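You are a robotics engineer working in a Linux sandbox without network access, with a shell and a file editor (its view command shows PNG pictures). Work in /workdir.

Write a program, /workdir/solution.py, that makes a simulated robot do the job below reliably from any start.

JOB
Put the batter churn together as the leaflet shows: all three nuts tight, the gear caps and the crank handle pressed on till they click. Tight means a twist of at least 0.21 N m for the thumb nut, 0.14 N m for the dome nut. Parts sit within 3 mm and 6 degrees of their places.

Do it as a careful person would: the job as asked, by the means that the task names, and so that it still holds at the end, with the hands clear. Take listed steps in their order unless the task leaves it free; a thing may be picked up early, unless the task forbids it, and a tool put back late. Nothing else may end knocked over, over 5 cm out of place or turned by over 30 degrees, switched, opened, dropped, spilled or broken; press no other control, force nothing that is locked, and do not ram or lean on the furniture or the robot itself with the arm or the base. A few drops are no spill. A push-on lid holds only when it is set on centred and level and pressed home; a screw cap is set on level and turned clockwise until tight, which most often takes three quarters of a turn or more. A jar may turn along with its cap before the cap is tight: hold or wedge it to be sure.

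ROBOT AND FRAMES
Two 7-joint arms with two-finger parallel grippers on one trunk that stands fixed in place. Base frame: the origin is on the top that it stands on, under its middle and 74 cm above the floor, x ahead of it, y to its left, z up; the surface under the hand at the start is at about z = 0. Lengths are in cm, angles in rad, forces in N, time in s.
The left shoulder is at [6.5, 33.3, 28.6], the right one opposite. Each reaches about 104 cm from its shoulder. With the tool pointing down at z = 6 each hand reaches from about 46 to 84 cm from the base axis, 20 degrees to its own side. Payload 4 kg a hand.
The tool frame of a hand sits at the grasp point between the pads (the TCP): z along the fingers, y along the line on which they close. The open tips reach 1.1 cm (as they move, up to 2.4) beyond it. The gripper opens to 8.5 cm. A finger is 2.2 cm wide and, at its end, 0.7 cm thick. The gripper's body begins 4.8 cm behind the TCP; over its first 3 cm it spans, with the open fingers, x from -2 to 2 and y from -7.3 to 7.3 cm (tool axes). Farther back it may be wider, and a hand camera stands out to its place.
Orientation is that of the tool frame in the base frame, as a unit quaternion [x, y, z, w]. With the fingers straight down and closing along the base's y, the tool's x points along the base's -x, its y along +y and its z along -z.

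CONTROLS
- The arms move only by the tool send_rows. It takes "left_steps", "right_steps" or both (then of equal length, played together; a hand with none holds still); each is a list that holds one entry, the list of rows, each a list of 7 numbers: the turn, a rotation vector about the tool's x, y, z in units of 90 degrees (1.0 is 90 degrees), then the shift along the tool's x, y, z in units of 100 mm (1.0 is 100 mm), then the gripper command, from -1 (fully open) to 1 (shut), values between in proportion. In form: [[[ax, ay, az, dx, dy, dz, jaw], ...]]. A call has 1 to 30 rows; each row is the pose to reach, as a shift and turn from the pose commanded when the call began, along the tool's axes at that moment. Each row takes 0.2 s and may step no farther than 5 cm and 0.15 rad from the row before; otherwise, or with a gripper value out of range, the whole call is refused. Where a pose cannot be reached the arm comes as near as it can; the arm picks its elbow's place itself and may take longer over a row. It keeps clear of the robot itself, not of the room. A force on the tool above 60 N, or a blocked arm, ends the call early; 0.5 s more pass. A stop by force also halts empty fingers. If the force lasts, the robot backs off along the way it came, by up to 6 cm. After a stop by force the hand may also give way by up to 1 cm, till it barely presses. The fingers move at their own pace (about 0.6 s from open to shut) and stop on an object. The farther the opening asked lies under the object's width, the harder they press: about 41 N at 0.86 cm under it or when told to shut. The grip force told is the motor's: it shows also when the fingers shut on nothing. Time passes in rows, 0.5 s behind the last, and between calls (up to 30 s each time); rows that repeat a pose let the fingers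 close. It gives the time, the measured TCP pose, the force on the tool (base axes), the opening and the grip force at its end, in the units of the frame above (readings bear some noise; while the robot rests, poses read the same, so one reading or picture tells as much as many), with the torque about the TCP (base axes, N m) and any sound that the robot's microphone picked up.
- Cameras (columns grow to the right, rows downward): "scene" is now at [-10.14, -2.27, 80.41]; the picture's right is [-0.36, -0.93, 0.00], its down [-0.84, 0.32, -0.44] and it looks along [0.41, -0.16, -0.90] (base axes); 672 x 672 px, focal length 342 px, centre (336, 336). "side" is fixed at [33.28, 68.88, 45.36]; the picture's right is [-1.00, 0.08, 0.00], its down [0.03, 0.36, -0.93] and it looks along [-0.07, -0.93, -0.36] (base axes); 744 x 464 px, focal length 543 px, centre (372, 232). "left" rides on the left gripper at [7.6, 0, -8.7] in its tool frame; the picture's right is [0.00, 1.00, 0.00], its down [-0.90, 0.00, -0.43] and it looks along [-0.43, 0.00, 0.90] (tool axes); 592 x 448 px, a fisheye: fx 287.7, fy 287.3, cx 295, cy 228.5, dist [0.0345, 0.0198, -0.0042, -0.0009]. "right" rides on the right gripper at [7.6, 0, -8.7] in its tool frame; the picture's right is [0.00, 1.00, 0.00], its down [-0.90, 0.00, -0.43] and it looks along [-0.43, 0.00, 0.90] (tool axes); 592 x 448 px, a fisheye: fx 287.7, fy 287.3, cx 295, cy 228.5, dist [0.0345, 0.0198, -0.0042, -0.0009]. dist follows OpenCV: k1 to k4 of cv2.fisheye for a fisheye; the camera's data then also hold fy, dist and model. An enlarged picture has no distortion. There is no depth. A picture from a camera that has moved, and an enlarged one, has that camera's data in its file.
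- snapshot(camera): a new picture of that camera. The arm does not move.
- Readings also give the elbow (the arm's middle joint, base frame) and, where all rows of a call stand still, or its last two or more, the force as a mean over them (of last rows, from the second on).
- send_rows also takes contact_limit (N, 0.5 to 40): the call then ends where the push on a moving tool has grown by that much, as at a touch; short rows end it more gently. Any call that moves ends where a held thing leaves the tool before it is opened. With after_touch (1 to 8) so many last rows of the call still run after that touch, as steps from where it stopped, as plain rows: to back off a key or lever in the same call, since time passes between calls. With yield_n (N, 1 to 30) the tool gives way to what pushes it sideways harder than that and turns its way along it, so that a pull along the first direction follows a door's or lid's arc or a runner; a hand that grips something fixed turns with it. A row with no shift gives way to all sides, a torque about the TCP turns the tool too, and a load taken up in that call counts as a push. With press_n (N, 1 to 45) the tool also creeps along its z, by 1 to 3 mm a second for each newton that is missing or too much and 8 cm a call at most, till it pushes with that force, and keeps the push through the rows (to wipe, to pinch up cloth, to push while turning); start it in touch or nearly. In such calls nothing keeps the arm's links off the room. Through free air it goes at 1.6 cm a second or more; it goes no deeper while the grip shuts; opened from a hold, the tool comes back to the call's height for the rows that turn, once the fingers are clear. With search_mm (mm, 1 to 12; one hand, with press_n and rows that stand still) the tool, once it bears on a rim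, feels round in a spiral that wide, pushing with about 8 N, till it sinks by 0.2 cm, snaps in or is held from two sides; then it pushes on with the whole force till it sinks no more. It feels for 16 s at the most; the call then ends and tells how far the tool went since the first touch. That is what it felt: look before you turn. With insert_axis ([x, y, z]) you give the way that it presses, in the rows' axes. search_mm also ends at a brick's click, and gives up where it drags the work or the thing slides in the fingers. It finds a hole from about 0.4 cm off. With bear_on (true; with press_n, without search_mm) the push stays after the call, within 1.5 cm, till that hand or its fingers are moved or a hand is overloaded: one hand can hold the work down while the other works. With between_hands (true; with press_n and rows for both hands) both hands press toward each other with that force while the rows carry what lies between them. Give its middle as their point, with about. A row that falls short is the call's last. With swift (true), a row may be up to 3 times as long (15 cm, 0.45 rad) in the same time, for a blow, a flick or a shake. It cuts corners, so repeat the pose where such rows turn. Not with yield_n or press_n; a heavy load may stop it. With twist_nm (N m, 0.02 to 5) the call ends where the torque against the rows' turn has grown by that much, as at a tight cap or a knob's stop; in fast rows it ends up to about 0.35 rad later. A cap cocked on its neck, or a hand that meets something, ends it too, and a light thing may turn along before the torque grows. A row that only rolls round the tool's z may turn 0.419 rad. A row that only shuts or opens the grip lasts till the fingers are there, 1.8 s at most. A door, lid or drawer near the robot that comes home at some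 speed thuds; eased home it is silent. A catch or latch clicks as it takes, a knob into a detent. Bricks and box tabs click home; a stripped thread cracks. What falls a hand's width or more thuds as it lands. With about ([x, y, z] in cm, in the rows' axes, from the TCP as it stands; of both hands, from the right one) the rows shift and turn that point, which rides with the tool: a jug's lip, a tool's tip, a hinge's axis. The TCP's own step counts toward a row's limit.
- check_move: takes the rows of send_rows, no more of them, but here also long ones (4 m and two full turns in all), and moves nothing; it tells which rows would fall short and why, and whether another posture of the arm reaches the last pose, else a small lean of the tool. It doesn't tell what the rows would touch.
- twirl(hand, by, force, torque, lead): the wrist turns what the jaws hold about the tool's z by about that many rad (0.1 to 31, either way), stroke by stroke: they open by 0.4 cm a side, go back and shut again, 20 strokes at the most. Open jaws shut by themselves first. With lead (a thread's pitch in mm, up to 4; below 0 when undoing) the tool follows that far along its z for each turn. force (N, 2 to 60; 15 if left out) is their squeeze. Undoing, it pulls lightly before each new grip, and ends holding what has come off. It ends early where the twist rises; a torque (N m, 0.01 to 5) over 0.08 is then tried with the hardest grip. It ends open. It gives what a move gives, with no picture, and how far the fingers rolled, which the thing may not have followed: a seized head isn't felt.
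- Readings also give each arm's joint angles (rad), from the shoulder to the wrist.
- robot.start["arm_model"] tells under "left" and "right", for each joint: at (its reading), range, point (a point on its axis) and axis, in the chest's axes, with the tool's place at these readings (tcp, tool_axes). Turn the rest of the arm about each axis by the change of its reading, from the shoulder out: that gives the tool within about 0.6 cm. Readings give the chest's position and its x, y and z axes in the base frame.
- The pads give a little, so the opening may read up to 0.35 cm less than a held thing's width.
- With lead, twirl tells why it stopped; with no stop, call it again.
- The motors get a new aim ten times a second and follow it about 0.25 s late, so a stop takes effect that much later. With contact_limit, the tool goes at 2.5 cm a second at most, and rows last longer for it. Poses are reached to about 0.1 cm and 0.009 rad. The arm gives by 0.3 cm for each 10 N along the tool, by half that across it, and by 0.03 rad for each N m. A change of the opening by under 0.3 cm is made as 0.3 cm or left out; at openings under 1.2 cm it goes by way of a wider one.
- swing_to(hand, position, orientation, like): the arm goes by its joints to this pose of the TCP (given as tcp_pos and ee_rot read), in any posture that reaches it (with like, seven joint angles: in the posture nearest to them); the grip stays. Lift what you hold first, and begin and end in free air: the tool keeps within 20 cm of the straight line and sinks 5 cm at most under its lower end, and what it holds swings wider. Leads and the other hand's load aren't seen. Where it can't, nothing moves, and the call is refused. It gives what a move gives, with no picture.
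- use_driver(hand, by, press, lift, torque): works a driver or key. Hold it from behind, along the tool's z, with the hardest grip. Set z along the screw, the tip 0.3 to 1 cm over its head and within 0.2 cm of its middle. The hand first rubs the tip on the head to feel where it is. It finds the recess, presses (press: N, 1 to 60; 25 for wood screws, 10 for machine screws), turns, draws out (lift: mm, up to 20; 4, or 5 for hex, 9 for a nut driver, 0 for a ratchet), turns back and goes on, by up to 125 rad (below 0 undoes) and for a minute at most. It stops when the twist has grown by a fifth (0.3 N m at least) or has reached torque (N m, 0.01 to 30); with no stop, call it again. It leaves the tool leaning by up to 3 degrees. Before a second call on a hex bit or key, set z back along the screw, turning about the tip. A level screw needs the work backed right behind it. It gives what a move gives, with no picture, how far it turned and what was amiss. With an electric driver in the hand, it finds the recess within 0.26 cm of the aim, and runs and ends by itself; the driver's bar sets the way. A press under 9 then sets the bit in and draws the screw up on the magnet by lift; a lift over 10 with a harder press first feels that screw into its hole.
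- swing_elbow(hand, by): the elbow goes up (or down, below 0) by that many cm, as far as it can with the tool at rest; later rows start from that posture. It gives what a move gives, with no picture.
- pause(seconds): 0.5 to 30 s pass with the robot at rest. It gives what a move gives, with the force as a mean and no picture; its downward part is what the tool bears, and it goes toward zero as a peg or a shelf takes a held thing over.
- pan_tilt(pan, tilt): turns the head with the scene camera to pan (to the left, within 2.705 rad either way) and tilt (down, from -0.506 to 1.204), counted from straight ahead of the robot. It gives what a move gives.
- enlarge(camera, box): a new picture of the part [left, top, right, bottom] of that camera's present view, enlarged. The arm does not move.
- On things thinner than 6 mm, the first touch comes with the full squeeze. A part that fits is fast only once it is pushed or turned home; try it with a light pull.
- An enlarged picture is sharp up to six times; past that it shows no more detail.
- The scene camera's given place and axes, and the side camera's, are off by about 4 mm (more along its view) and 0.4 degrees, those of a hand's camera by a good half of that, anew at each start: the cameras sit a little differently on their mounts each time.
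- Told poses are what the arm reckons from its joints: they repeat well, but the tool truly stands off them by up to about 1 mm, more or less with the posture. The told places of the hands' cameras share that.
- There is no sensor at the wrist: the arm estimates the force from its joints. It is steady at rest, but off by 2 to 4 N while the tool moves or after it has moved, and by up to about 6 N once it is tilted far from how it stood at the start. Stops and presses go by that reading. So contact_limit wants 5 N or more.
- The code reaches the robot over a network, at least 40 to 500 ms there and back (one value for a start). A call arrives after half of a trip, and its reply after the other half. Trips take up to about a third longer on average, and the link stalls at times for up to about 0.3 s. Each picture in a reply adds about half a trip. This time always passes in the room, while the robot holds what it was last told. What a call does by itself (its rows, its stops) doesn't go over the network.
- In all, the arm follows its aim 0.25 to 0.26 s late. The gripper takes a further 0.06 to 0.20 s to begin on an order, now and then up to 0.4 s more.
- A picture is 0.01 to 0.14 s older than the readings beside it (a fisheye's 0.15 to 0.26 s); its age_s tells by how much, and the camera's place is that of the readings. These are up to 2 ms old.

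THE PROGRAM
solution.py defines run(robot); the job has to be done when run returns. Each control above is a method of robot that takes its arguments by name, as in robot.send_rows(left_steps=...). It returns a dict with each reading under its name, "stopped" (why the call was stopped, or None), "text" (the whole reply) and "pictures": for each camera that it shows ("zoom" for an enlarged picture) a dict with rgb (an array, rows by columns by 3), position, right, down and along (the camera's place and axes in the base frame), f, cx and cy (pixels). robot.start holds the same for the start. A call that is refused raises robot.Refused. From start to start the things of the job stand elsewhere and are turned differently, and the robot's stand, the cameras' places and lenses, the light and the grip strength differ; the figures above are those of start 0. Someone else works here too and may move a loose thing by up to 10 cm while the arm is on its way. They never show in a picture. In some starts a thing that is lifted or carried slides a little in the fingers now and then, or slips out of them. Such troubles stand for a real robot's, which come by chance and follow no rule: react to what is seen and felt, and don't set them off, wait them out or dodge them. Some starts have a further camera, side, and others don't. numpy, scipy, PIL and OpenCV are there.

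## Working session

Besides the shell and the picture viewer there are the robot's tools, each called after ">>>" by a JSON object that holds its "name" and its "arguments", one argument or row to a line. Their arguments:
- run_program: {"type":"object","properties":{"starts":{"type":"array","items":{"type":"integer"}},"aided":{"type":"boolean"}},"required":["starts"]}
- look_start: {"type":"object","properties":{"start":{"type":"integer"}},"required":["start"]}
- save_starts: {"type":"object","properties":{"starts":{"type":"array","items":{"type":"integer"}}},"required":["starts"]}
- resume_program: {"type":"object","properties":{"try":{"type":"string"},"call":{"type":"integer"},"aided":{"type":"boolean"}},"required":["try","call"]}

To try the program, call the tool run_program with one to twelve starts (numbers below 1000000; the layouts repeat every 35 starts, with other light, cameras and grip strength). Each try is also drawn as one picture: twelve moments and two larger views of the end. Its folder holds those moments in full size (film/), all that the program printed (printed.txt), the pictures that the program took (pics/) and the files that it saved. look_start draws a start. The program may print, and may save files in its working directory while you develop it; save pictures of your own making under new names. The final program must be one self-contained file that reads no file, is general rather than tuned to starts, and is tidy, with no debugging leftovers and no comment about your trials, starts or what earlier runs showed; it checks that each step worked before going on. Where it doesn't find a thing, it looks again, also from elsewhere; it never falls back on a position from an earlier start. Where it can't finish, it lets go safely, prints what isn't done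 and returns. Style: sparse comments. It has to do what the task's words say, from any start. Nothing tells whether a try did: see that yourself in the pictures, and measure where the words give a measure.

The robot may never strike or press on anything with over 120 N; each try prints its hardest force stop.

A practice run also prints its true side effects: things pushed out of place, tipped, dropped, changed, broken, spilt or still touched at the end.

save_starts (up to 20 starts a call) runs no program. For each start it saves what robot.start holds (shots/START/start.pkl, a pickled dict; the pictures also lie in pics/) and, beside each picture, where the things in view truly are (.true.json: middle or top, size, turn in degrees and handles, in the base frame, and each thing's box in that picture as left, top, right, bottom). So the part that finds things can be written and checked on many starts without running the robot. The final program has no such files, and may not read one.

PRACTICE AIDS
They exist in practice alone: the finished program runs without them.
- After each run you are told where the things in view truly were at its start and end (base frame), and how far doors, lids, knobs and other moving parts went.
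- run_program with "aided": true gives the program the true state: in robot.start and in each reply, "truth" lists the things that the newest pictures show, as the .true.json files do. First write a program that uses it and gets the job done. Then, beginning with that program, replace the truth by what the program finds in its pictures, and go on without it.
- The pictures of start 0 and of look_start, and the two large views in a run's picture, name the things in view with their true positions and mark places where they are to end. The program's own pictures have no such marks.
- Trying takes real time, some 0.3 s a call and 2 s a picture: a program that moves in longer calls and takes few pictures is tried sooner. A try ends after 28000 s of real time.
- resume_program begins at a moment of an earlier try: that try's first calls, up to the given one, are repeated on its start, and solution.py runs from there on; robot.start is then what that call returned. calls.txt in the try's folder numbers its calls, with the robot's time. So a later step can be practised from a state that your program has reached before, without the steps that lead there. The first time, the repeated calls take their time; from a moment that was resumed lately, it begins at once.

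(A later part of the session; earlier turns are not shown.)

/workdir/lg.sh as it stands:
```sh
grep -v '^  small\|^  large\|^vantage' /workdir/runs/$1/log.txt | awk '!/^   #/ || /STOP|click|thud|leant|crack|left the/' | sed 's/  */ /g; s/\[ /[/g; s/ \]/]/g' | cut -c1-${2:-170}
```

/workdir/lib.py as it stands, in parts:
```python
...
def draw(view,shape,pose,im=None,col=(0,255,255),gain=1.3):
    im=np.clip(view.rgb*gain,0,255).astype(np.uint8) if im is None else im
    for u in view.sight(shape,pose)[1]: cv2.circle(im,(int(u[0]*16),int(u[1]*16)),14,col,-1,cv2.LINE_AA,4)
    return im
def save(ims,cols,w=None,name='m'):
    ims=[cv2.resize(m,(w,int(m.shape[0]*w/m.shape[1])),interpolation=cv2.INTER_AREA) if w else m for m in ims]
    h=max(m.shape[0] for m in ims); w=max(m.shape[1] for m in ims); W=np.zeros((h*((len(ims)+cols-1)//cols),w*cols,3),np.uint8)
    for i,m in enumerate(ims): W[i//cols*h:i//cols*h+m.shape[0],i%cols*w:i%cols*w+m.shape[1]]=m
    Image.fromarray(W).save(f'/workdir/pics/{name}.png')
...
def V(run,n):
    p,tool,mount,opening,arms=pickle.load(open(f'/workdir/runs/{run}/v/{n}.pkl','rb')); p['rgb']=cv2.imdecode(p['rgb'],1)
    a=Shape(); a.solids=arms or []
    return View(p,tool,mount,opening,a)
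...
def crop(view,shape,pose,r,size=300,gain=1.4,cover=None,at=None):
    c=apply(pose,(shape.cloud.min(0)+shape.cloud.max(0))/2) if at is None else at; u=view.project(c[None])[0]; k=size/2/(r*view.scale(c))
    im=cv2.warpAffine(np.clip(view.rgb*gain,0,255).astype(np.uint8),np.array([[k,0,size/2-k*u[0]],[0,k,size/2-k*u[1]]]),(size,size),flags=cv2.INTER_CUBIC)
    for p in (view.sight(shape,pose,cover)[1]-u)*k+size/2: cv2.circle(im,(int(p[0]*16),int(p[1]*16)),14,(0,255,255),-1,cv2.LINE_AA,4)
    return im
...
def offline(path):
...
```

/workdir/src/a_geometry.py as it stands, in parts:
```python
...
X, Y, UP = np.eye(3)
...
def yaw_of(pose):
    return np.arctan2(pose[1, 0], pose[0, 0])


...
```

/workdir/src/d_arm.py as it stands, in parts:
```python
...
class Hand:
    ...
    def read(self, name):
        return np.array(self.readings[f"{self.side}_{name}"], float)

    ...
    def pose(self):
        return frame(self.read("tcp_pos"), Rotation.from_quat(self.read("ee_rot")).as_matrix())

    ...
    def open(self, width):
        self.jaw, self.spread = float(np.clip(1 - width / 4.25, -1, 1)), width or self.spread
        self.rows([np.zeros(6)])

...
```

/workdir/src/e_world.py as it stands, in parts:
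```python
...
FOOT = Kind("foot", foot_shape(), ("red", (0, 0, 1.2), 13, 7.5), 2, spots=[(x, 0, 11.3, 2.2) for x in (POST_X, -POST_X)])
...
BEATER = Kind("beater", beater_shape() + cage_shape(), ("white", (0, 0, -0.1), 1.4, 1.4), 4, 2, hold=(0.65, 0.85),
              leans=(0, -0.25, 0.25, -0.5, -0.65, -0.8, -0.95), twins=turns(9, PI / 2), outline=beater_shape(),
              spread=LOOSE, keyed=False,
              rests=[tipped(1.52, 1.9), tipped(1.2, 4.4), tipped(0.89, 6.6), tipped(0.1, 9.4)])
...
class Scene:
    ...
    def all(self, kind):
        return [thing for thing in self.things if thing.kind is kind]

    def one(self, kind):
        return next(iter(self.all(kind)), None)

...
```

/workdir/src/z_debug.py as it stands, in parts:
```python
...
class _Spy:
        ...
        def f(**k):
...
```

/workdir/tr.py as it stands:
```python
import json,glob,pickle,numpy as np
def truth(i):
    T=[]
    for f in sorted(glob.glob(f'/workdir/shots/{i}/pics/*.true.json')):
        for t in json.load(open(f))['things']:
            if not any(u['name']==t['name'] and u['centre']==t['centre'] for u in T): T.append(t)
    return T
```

View /workdir/runs/020_start3/film.png

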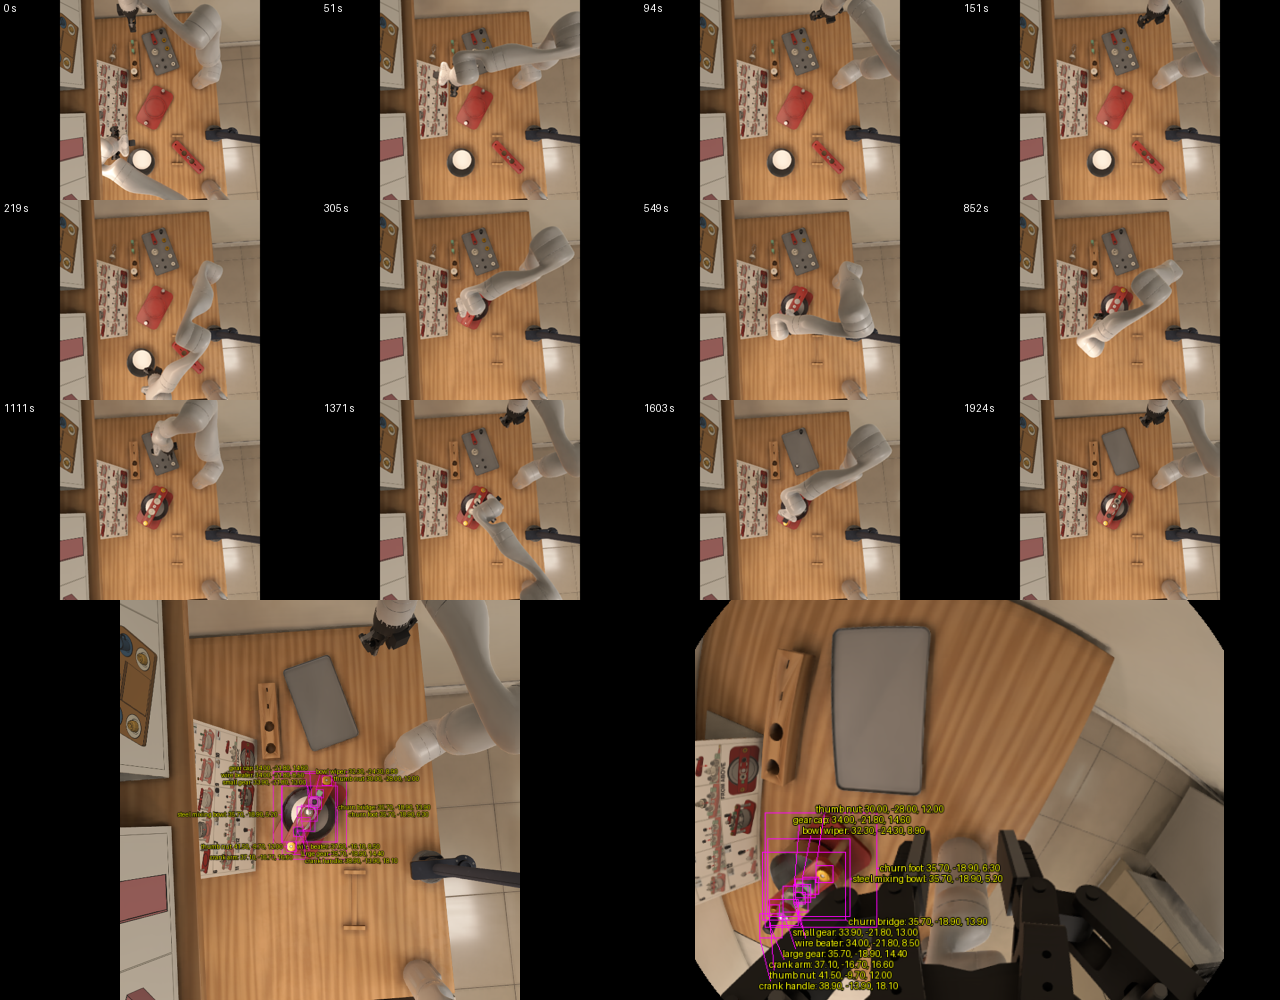

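```bash
cd /workdir; sh lg.sh 020_start3 130 | grep -v '^TRUTH\|^ #settle' | sed -n '68,400p' | grep -v '^grip\|^near\|^CHECK' | cut -c1-130; python - <<'E'
from tr import truth
print(truth(3)[3])
E
```

```text
held 118 [0.48, 0.6, 0.59] 1 [-0.07 0.09 -0.01 -0.06 -0.3 -0.09]
track 119 0.71 411 [-0.18 -0.68 -0.05 0.01 -0. -0.13]
seat 120 0.77 158 [-0.61 -0.47 0.21 0. 0. 0.04]
held 122 [0.56, 0.67, 0.66] 1 [0.09 0.02 -0.01 0.1 -0.1 0.17]
 #309 t860 r send_ 21r j1.00 {'contact_limit': 7} [39.31, -13.15, 14.47] F [-0.5, 1.1, 1.3] w 1.59 25.3 STOP row 20 (right hand): 
lowered 0.13 [-0.41 -0.18]
confirm 123 0.66 72 [0.01 -0.63 0.92 -0.08 0. -0.42] [39.04 -13.53 11.51]
===== wiper right 1.5 lean 0.15 [46.42 -59.67 5.18]
far wiper 124 0.77 81 [0.31 -0. -0. -0.02 0.02 -0.]
held 126 [0.64, 0.72, 0.77] 1 [0.12 0.16 0.02 0.08 0.15 -0.16]
track 127 0.66 521 [-0.12 0.54 -0.06 -0. -0. 0.]
seat 128 0.74 160 [-0.65 -0.75 -0.13 0. -0. 0.02]
held 130 [0.71, 0.76, 0.78] 1 [-0.22 -0.07 0.01 -0.01 -0.02 0.17]
 #342 t919 r send_ 21r j1.00 {'contact_limit': 7} [32.21, -24.36, 14.22] F [0.6, 0.1, 0.7] w 1.59 24.8 STOP row 21 (right hand): t
lowered 0.1 [0.07 0.19]
confirm 131 0.71 57 [-0.34 -0.15 1.23 0.01 -0.05 0.12] [32.35 -24.18 11.51]
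===== beater right 0.15 lean 0.0 [46.43 -41.05 6.67]
far beater 132 0.87 104 [0.27 -0.02 -0.13 0.02 0.01 -0.07]
held 134 [0.43, 0.6, 0.45] 1 [1.15 -0.07 0.07 0. -0.05 0.21]
track 135 0.69 536 [0.23 -0.92 -0.03 0.01 -0. -0.]
seat 136 0.75 182 [-0.7 -0.13 0.45 -0.01 0.01 -0.03]
held 138 [0.52, 0.61, 0.6] 1 [0.08 -0.09 0.02 0.07 -0. 0.52]
lowered -0.07 [-0.05 0.15]
confirm 139 0.72 88 [0.26 0.09 -0.99 -0.04 -0.01 -0.95] [37.53 -16.01 11.35]
===== stage beater right 1.55 5.96 [60.07 -56.19 1.98] [60.2 -57. 1.9]
far beater 140 0.75 352 [0.48 -0.71 0.31 0.02 0.01 -0.02]
held 142 [0.55, 0.64, 0.64] 1 [-0.43 0.38 0.01 -0.3 0.07 -0.06]
===== beater right 4.95 lean 0.8 [63. -57. 1.63]
far beater 143 0.63 351 [-0.11 0.12 -0.25 -0.02 -0.03 0.01]
held 145 [0.55, 0.61, 0.61] 1 [-0.48 0.03 0.04 -0.07 -0.04 -0.05]
track 146 0.66 359 [-0.38 0.13 -0.19 0. 0. 0.05]
seat 147 0.41 168 [-0.36 -0.04 0.47 0. -0. -0.11]
held 149 [0.51, 0.55, 0.58] 0 [-0.06 0.02 -0. -0. 0. 0.03]
 #430 t1085 r send_ 21r j1.00 {'contact_limit': 7} [34.8, -22.39, 14.68] F [-0.3, 0.6, 0.9] w 1.0 24.9 STOP row 21 (right hand): t
lowered -0.03 [-0.23 -0.1]
confirm 150 0.67 291 [0.17 -0.14 -0.37 0.03 0.04 -0.24] [33.9 -21.75 11.41]
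===== small gear right 2.19 lean 0.2 [23.3 -51.55 1.36]
far small gear 151 0.91 96 [0.31 -0.23 -0.02 -0. -0. -0.]
held 153 [0.74, 0.78, 0.78] 1 [0.29 -0.05 0.03 -0.07 0.04 -0.04]
track 154 0.64 294 [0.13 0.49 -0.07 0.01 -0.01 -0.07]
respin 155 0.68 102 [-0.03 0.11 -0.1 -0.18 0.18 -3.19]
track 156 0.63 294 [-0.09 -0.8 -0.23 0. -0.01 -0.02]
respin 157 0.79 98 [0.59 0.2 -0.14 -0.08 -0.29 -5.63]
track 158 0.64 306 [-0.46 1.25 -0.12 0.01 -0.01 0.06]
respin 159 0.68 106 [0.11 -0.43 -0.08 -0.12 -0.32 -3.2]
track 160 0.63 248 [0.4 -0.14 -0.01 0. -0. 0.03]
respin 161 0.75 103 [0.19 -0.42 -0.12 0.23 -0.29 0.15]
seat 162 0.51 188 [-0.01 -0.53 -0.41 -0. -0. -0.03]
held 164 [0.77, 0.8, 0.8] 0 [-0.24 0.12 -0.05 -0. -0. -0.05]
 #476 t1156 r send_ 30r j1.00 {'contact_limit': 7} [37.67, -15.71, 16.53] F [-0.4, 0.3, 0.2] w 2.24 24.7 STOP row 17 (right hand):
lowered 1.66 [0.08 -0.34]
 #477 t1168 r send_ 8r j1.00 {'press_n': 10, 'search_mm': 3, 'insert_axis': [0.20431904416777572, 0.005740302456514044, 0.97888752
searched 0.01 [0.68 -2.44]
confirm 165 0.18 79 [-0.02 0.05 0.68 -0.07 -0.01 -1.22] [37.52 -15.94 12.13]
TROUBLE the small gear does not sit in its place
===== small gear right 2.49 lean 0.15 [37.62 -16.1 13.03]
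far small gear 166 0.92 85 [0.03 0.07 0.01 0. 0. -0.]
held 168 [0.76, 0.79, 0.79] 0 [0.22 0.04 0.05 -0. -0. 0.05]
track 169 0.71 227 [-0.49 -0.78 -0.12 -0. 0. 0.09]
respin 170 0.8 114 [-1.08 -1.38 -0.16 -0.07 -0.04 -0.05]
seat 171 0.67 211 [-1.05 -0.97 -1.14 0. 0. -0.14]
held 173 [0.84, 0.84, 0.68] 0 [-0.14 -0.36 -0.03 -0. 0. 0.01]
 #510 t1223 r send_ 5r j1.00 {'contact_limit': 7} [37.39, -16.31, 14.9] F [-0.9, 0.2, 0.5] w 2.24 25.1 STOP row 5 (right hand): to
lowered 0.1 [0.04 -0.04]
confirm 174 0.83 76 [0.06 -0.21 0.99 0.02 0.01 0.01] [37.54 -16.09 12.08]
===== small gear right 2.21 lean 0.2 [21.62 -45.74 1.36]
far small gear 175 0.93 96 [-0.16 -0.24 -0.04 0. 0. 0.]
held 177 [0.83, 0.85, 0.85] 0 [0.08 0.04 0.02 0. 0.01 0.01]
track 178 0.59 226 [0.23 0.19 -0.32 -0. -0.01 -0.15]
respin 179 0.77 103 [-0.36 0.51 -0.09 -0.07 -0.26 -4.97]
TROUBLE the small gear cannot be brought over its place
 #537 t1268 r send_ 17r j1.00 {'contact_limit': 6} [18.13, -14.93, 2.82] F [0.3, 0.5, 0.0] w 2.27 25.0 STOP row 17 (right hand): t
===== small gear left 1.84 lean 0.0 [17.97 -15.04 0.91]
far small gear 180 0.89 96 [0.05 0.01 0.01 0. -0. -0.01]
held 182 [0.9, 0.91, 0.91] 0 [-0.08 0.11 -0.01 -0. 0. 0.05]
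track 183 0.65 376 [-0.69 -0.77 -0.12 0. 0. 0.04]
respin 184 0.66 101 [0.49 -0.12 -0.13 -0.02 -0.32 -5.14]
track 185 0.6 311 [-0.25 -0.24 -0.16 -0.01 0. -0.12]
respin 186 0.76 103 [0.15 -0.78 0.01 0.02 -0.25 -2.71]
track 187 0.64 325 [0.2 -0.02 -0.27 0. 0. 0.09]
respin 188 0.62 111 [0.82 -0.07 -0.1 0.21 -0.23 4.07]
track 189 0.62 256 [-0.29 0.18 -0.2 -0. 0. -0.07]
respin 190 0.78 98 [0.59 -0.68 -0.1 0.03 -0.31 4.44]
TROUBLE the small gear cannot be brought over its place
===== small gear left 2.27 lean 0.0 [17.98 -12.02 0.88]
far small gear 191 0.88 96 [-0. -0.05 0.06 0. 0. -0.]
held 193 [0.89, 0.9, 0.86] 0 [-0.09 0.35 -0.02 0.01 0. -0.04]
track 194 0.66 301 [0.22 0.18 -0.14 0. 0. 0.1]
respin 195 0.69 128 [0.29 -0.29 -0.06 -0.05 -0.22 4.48]
track 196 0.6 261 [0.06 -0.23 -0.26 -0. 0. -0.05]
respin 197 0.78 106 [-0.33 -0.83 -0.12 0.07 0.15 -0.48]
seat 198 0.81 183 [-0.22 -0.78 -0.62 0. -0. -0.11]
held 200 [0.87, 0.9, 0.9] 0 [0.13 -0.27 0.02 0. -0.01 -0.01]
lowered 0.0 [0.32 -0.26]
confirm 201 0.9 78 [-0.26 0.43 0.14 -0.03 0.03 -0.05] [33.95 -21.8 12.05]
===== gear cap left 1.94 lean 0.3 [26.77 -44.21 1.05]
far gear cap 202 0.92 67 [0.24 -0.2 -0.06 0. -0. -0.]
held 204 [0.74, 0.77, 0.64] 0 [-0.06 0.07 -0.01 -0.01 -0. -0.02]
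track 205 0.58 323 [0.52 -0.27 -0.39 -0. -0. -0.02]
respin 206 0.74 82 [-0.15 0.11 -0.09 -0.05 -0.33 -5.49]
track 207 0.59 323 [0.05 0.16 -0.36 -0.01 -0. -0.02]
respin 208 0.74 79 [-0.2 -0.01 -0.11 0.07 -0.3 0.2]
seat 209 0.66 131 [-0.6 0.06 -0.78 0. -0. 0.]
held 211 [0.75, 0.79, 0.53] 1 [-0.15 0.25 -0.11 -0.05 0.03 -0.07]
 #645 t1450 l send_ 15r j1.00 {'contact_limit': 7} [37.48, -15.72, 16.76] F [-2.3, 0.2, 1.9] w 1.59 25.1 STOP row 15 (left hand): 
lowered 0.1 [0.12 -0.06]
===== gear cap right 2.28 lean 0.2 [28.27 -49.56 1.05]
far gear cap 212 0.93 73 [0.13 0.38 0.02 -0. -0. 0.]
held 214 [0.21, 0.78, 0.77] 1 [-0.77 0.05 0.02 0.03 -0.01 -0.02]
track 215 0.61 225 [0.54 1.08 -0.25 0. -0.01 0.08]
respin 216 0.86 80 [-0.4 0.73 -0.12 0.2 0. 1.77]
track 217 0.61 223 [-0.09 -0.07 -0.33 0. -0.01 0.03]
respin 218 0.84 80 [-0.14 0.51 -0.09 -0.19 -0.19 -1.19]
seat 219 0.8 124 [-0.3 0.63 -0.3 -0. 0. 0.]
held 221 [0.7, 0.77, 0.59] 1 [-0.4 -0.17 -0.01 0.01 0.01 -0.01]
 #681 t1508 r send_ 15r j1.00 {'contact_limit': 7} [34.22, -21.59, 16.83] F [-0.3, 0.3, 0.2] w 1.59 24.7 STOP row 15 (right hand):
lowered 0.2 [0.06 0.33]
===== large gear right 0.16 lean 0.0 [33.04 -54.92 2.77]
far large gear 222 0.88 206 [-0.27 0.08 -0.08 -0. -0. -0.]
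held 224 [0.74, 0.78, 0.8] 1 [0.1 0.17 0.13 -0.02 -0.06 -0.01]
track 225 0.62 382 [0.02 0.95 -0.08 -0.01 -0. -0.04]
seat 226 0.69 227 [-0.56 -0.89 0.16 0.03 -0.01 -0.]
held 230 [0.73, 0.73, 0.76] 0 [-0.01 -0.28 0.01 0. -0. 0.]
 #714 t1562 r send_ 20r j1.00 {'contact_limit': 7} [35.67, -18.91, 18.06] F [0.6, -0.1, 0.4] w 1.49 24.8 STOP row 20 (right hand):
lowered 0.07 [-0.01 -0.03]
confirm 231 0.75 175 [-0.3 0.04 0.03 -0.04 0.02 -0.03] [35.66 -18.9 12.12]
===== crank arm right 0.35 lean 0.0 [33.23 -64.27 1.55]
far crank arm 232 0.75 133 [-0.47 0.26 -0.1 0. -0. -0.01]
held 234 [0.58, 0.63, 0.66] 1 [0.15 -0.11 0.11 0.05 -0.06 -0.03]
track 235 0.61 193 [-0.24 -0.31 -0.1 0.01 -0. 0.02]
respin 236 0.81 208 [-0.47 -0.34 0.16 -0.04 -0. -0.02]
seat 237 0.65 383 [-0.52 -0.25 0.56 -0. -0. -0.01]
held 239 [0.52, 0.55, 0.58] 0 [-0.01 0.15 0. 0. -0. -0.]
lowered -0.04 [0.47 0.31]
confirm 240 0.66 129 [-0.74 0.06 0.48 0.01 1.05 -0.02] [35.6 -18.94 15.6]
===== dome nut right 0.03 lean 0.0 [32.14 -45.84 1.32]
far dome nut 241 0.93 89 [0.1 0.33 -0.01 -0. -0. 0.]
held 243 [0.74, 0.81, 0.86] 1 [-0.12 -0.15 0.22 -0.05 0.03 0.]
track 244 0.61 287 [-0.16 -0.73 -0.38 0. -0. -0.04]
seat 245 0.71 60 [-0.56 0.05 -0.77 0. 0. -0.]
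held 247 [0.81, 0.86, 0.33] 1 [-0.05 -0.08 0.2 -0.01 0.02 0.]
 #777 t1657 r send_ 12r j1.00 {'contact_limit': 7} [35.72, -18.9, 20.0] F [0.4, 0.8, 1.0] w 2.35 24.9 STOP row 11 (right hand): to
lowered 0.21 [0.18 0.13]
 #778 t1664 r send_ 8r j1.00 {'press_n': 10, 'search_mm': 3, 'insert_axis': [0.008800365568702773, 0.004980270458051595, 0.9999488
searched 0.14 [0.38 0.33]
confirm 248 0.94 91 [0.28 0.06 1.58 -0.01 -0.02 -1.] [35.69 -18.9 17.38]
===== tighten right 0.0
track 249 0.6 310 [0.71 -0.23 -0.21 0.01 -0. 0.02]
far dome nut 250 0.91 64 [-0.01 -0.02 0.06 -0. -0. 0.04]
 #795 t1858 r twirl {'by': 31, 'force': 15, 'torque': 0.2, 'lead': 1.5} [35.7, -18.9, 19.24] F [-0.7, 0.2, -0.2] w 3.59 0.1 ('J', 
tightened True 37.6 0.93 [-0.11 -0.01 0.74]
===== crank handle right 0.0 lean 0.0 [28.03 -68.04 2.16]
far crank handle 253 0.46 72 [0.05 0.48 0.08 0. 0. -0.1]
held 255 [0.56, 0.72, 0.54] 1 [0.1 0.33 0.15 -0.02 -0.19 -0.01]
track 256 0.65 368 [0. 0.28 -0.13 0. 0. -0.01]
respin 257 0.69 79 [-1.03 0.06 -0.1 -0.01 0.4 0.02]
seat 258 0.61 112 [-0.41 -0.07 -0.27 0. 0. -0.07]
held 260 [0.59, 0.71, 0.73] 1 [-0.54 0.01 0.11 -0.05 0.23 -0.]
 #828 t1908 r send_ 23r j1.00 {'contact_limit': 7} [39.03, -13.79, 19.91] F [0.3, 1.0, 2.7] w 2.43 24.5 STOP row 23 (right hand): 
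lowered 0.02 [0.61 0.39]
real 2585 cpu 193 calls 835 pics 259
{'name': 'wire beater', 'centre': [46.4, -40.8, 6.6], 'size': [3.8, 3.8, 12.1], 'yaw': -90.0, 'tilt': 3, 'foot_top_z': [0.4, 12.8], 'box': [-19, 110, 44, 157]}
```

```bash
cd /workdir; python - <<'E'
import re
last={}
t=''
for l in open('runs/020_start3/log.txt'):
    m=re.match(r'   #(\d+) t(\d+)',l)
    if m: t=m.group(0); tl=l
    if l.startswith('====') or l.startswith('respin'): print(l.strip()[:70]) if int(t.split('t')[1])>900 and int(t.split('t')[1])<1520 else 0
    m=re.match(r'TRUTH (wire beater|bowl wiper) .*-> \[(.*?)\] (\S+) (\S+)',l)
    if m:
        c=eval(m.group(2)); 
        if c[2]<9.2 and abs(c[0]-36)<5 and abs(c[1]+19)<7:
            k=(m.group(1),c[0]>35.7)
            v=(m.group(3),m.group(4))
            if last.get(k)!=v: print('    ',t,k,c,v); last[k]=v
E
```

```text
        #328 t891 ('bowl wiper', True) (39.1, -13.5, 8.9) ('58.0', '0')
        #342 t919 ('bowl wiper', False) (32.4, -24.2, 8.9) ('58.0', '0')
===== beater right 0.15 lean 0.0 [ 46.43 -41.05   6.67]
===== stage beater right 1.55 5.96 [ 60.07 -56.19   1.98] [ 60.2 -57. 
===== beater right 4.95 lean 0.8 [ 63.   -57.     1.63]
        #430 t1085 ('bowl wiper', False) (32.3, -24.2, 8.9) ('56.0', '1')
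        #431 t1086 ('bowl wiper', False) (32.3, -24.3, 8.9) ('53.0', '0')
===== small gear right 2.19 lean 0.2 [ 23.3  -51.55   1.36]
respin 155 0.68 102 [-0.03  0.11 -0.1  -0.18  0.18 -3.19]
respin 157 0.79 98 [ 0.59  0.2  -0.14 -0.08 -0.29 -5.63]
respin 159 0.68 106 [ 0.11 -0.43 -0.08 -0.12 -0.32 -3.2 ]
respin 161 0.75 103 [ 0.19 -0.42 -0.12  0.23 -0.29  0.15]
        #476 t1156 ('wire beater', True) (37.6, -16.1, 8.5) ('-16.0', '0')
===== small gear right 2.49 lean 0.15 [ 37.62 -16.1   13.03]
respin 170 0.8 114 [-1.08 -1.38 -0.16 -0.07 -0.04 -0.05]
===== small gear right 2.21 lean 0.2 [ 21.62 -45.74   1.36]
respin 179 0.77 103 [-0.36  0.51 -0.09 -0.07 -0.26 -4.97]
===== small gear left 1.84 lean 0.0 [ 17.97 -15.04   0.91]
respin 184 0.66 101 [ 0.49 -0.12 -0.13 -0.02 -0.32 -5.14]
respin 186 0.76 103 [ 0.15 -0.78  0.01  0.02 -0.25 -2.71]
respin 188 0.62 111 [ 0.82 -0.07 -0.1   0.21 -0.23  4.07]
respin 190 0.78 98 [ 0.59 -0.68 -0.1   0.03 -0.31  4.44]
===== small gear left 2.27 lean 0.0 [ 17.98 -12.02   0.88]
respin 195 0.69 128 [ 0.29 -0.29 -0.06 -0.05 -0.22  4.48]
respin 197 0.78 106 [-0.33 -0.83 -0.12  0.07  0.15 -0.48]
===== gear cap left 1.94 lean 0.3 [ 26.77 -44.21   1.05]
respin 206 0.74 82 [-0.15  0.11 -0.09 -0.05 -0.33 -5.49]
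respin 208 0.74 79 [-0.2  -0.01 -0.11  0.07 -0.3   0.2 ]
        #647 t1455 ('wire beater', True) (37.5, -16.1, 8.5) ('-10.0', '0')
===== gear cap right 2.28 lean 0.2 [ 28.27 -49.56   1.05]
respin 216 0.86 80 [-0.4   0.73 -0.12  0.2   0.    1.77]
respin 218 0.84 80 [-0.14  0.51 -0.09 -0.19 -0.19 -1.19]
===== large gear right 0.16 lean 0.0 [ 33.04 -54.92   2.77]
```

```bash
cd /workdir; cat > o2.py <<'E'
exec(open('lib.py').read())
run='020_start3'
w=offline(run+'/ck_beater2.pkl')
bs=w.scene.all(BEATER)
for b in bs: print(b.pose[:3,3],np.degrees(yaw_of(b.pose)))
ims=[]
for n,b in [(155,0),(157,0),(159,0),(161,0),(184,1),(186,1),(188,1),(190,1)]:
    v=V(run,n); b=[x for x in bs if (x.pose[0,3]>35.7)==(b==0)][0]
    ims.append(crop(v,BEATER.shape,b.pose,3.0,400,at=b.pose[:3,3]+UP*1.3))
save(ims,4)
E
python o2.py
```

```text
[ 37.53 -15.96  11.4 ] 142.40835008075956
[ 33.93 -21.73  11.4 ] -168.98306034027266
```

View /workdir/pics/m.png

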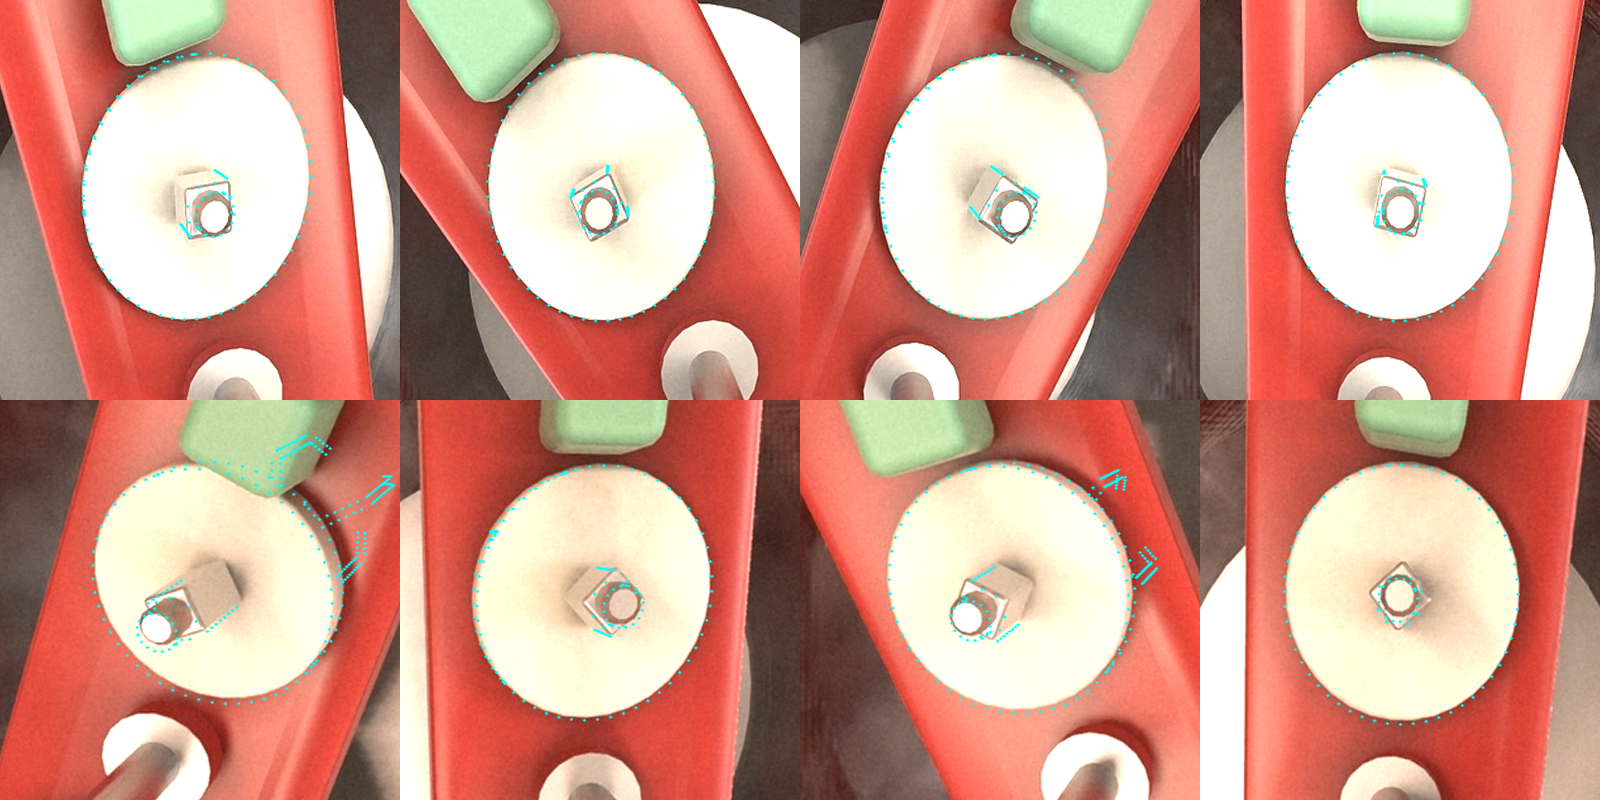

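```bash
cd /workdir; cat > o2.py <<'E'
exec(open('lib.py').read())
ims=[]
for run,ns in (('020_start0',(67,)),('020_start1',(54,55,56)),('020_start3',(65,)),('020_start2',(51,))):
    w=offline(run+'/ck_calib.pkl'); f=w.scene.one(FOOT)
    for n in ns:
        v=V(run,n); ims.append(draw(v,FOOT.shape,f.pose))
save(ims,3,520)
E
python o2.py; sed -n '/===== bowl/,$p' runs/020_start2/log.txt | sed -n '22,40p' | cut -c1-150
```

```text
   #99 t169 l send_ 1r j0.54  [33.92, 40.4, 10.53] F [0.2, 0.6, -1.5] w 2.0 0.1   
   #100 t171 l send_ 8r j0.54 {'contact_limit': 9} [34.21, 40.3, 7.57] F [-1.7, 1.1, 1.2] w 2.0 0.0   
   #101 t172 l send_ 1r j1.00  [34.19, 40.26, 7.56] F [-2.0, 1.0, 1.4] w 0.0 31.6   
grip 0.0
TROUBLE the bowl is not rightly in the fingers
   #102 t173 l send_ 1r j0.54  [34.19, 40.26, 7.55] F [-1.8, 1.0, 1.2] w 2.0 0.0   
   #103 t176 l send_ 9r j0.54 {'contact_limit': 15} [33.77, 40.48, 12.03] F [-0.2, 1.1, -2.5] w 2.0 0.1   
===== bowl left 0.69 lean 0.12 [41.47 36.84  4.73]
   #104 t177 l send_ 1r j0.54  [33.78, 40.49, 12.05] F [-0.2, 0.8, -2.6] w 2.0 0.0   
   #105 t180 l swing   [35.13, 37.66, 22.57] F [-1.0, 0.9, -1.1] w 2.0 0.0   
far bowl 52 0.19 144 [-1.14 -0.14  0.    0.   -0.   -0.  ]
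TROUBLE the bowl is not where it was
   #108 t183 l swing   [34.46, 36.06, 34.02] F [0.6, 1.2, -2.3] w 2.0 0.0   
   #109 t184 l send_ 1r j-1.00  [34.48, 36.07, 34.0] F [0.3, 1.3, -2.3] w 8.53 0.2   
  large bridge [19.2 38.9] 0.77 238
  large bowl [34.5 39.8] 0.74 144
  large bowl [29.1 -5.2] 0.29 88
  large bowl [ 27.3 -20.5] 0.32 99
vantage 1 missing [] doubtful []
```

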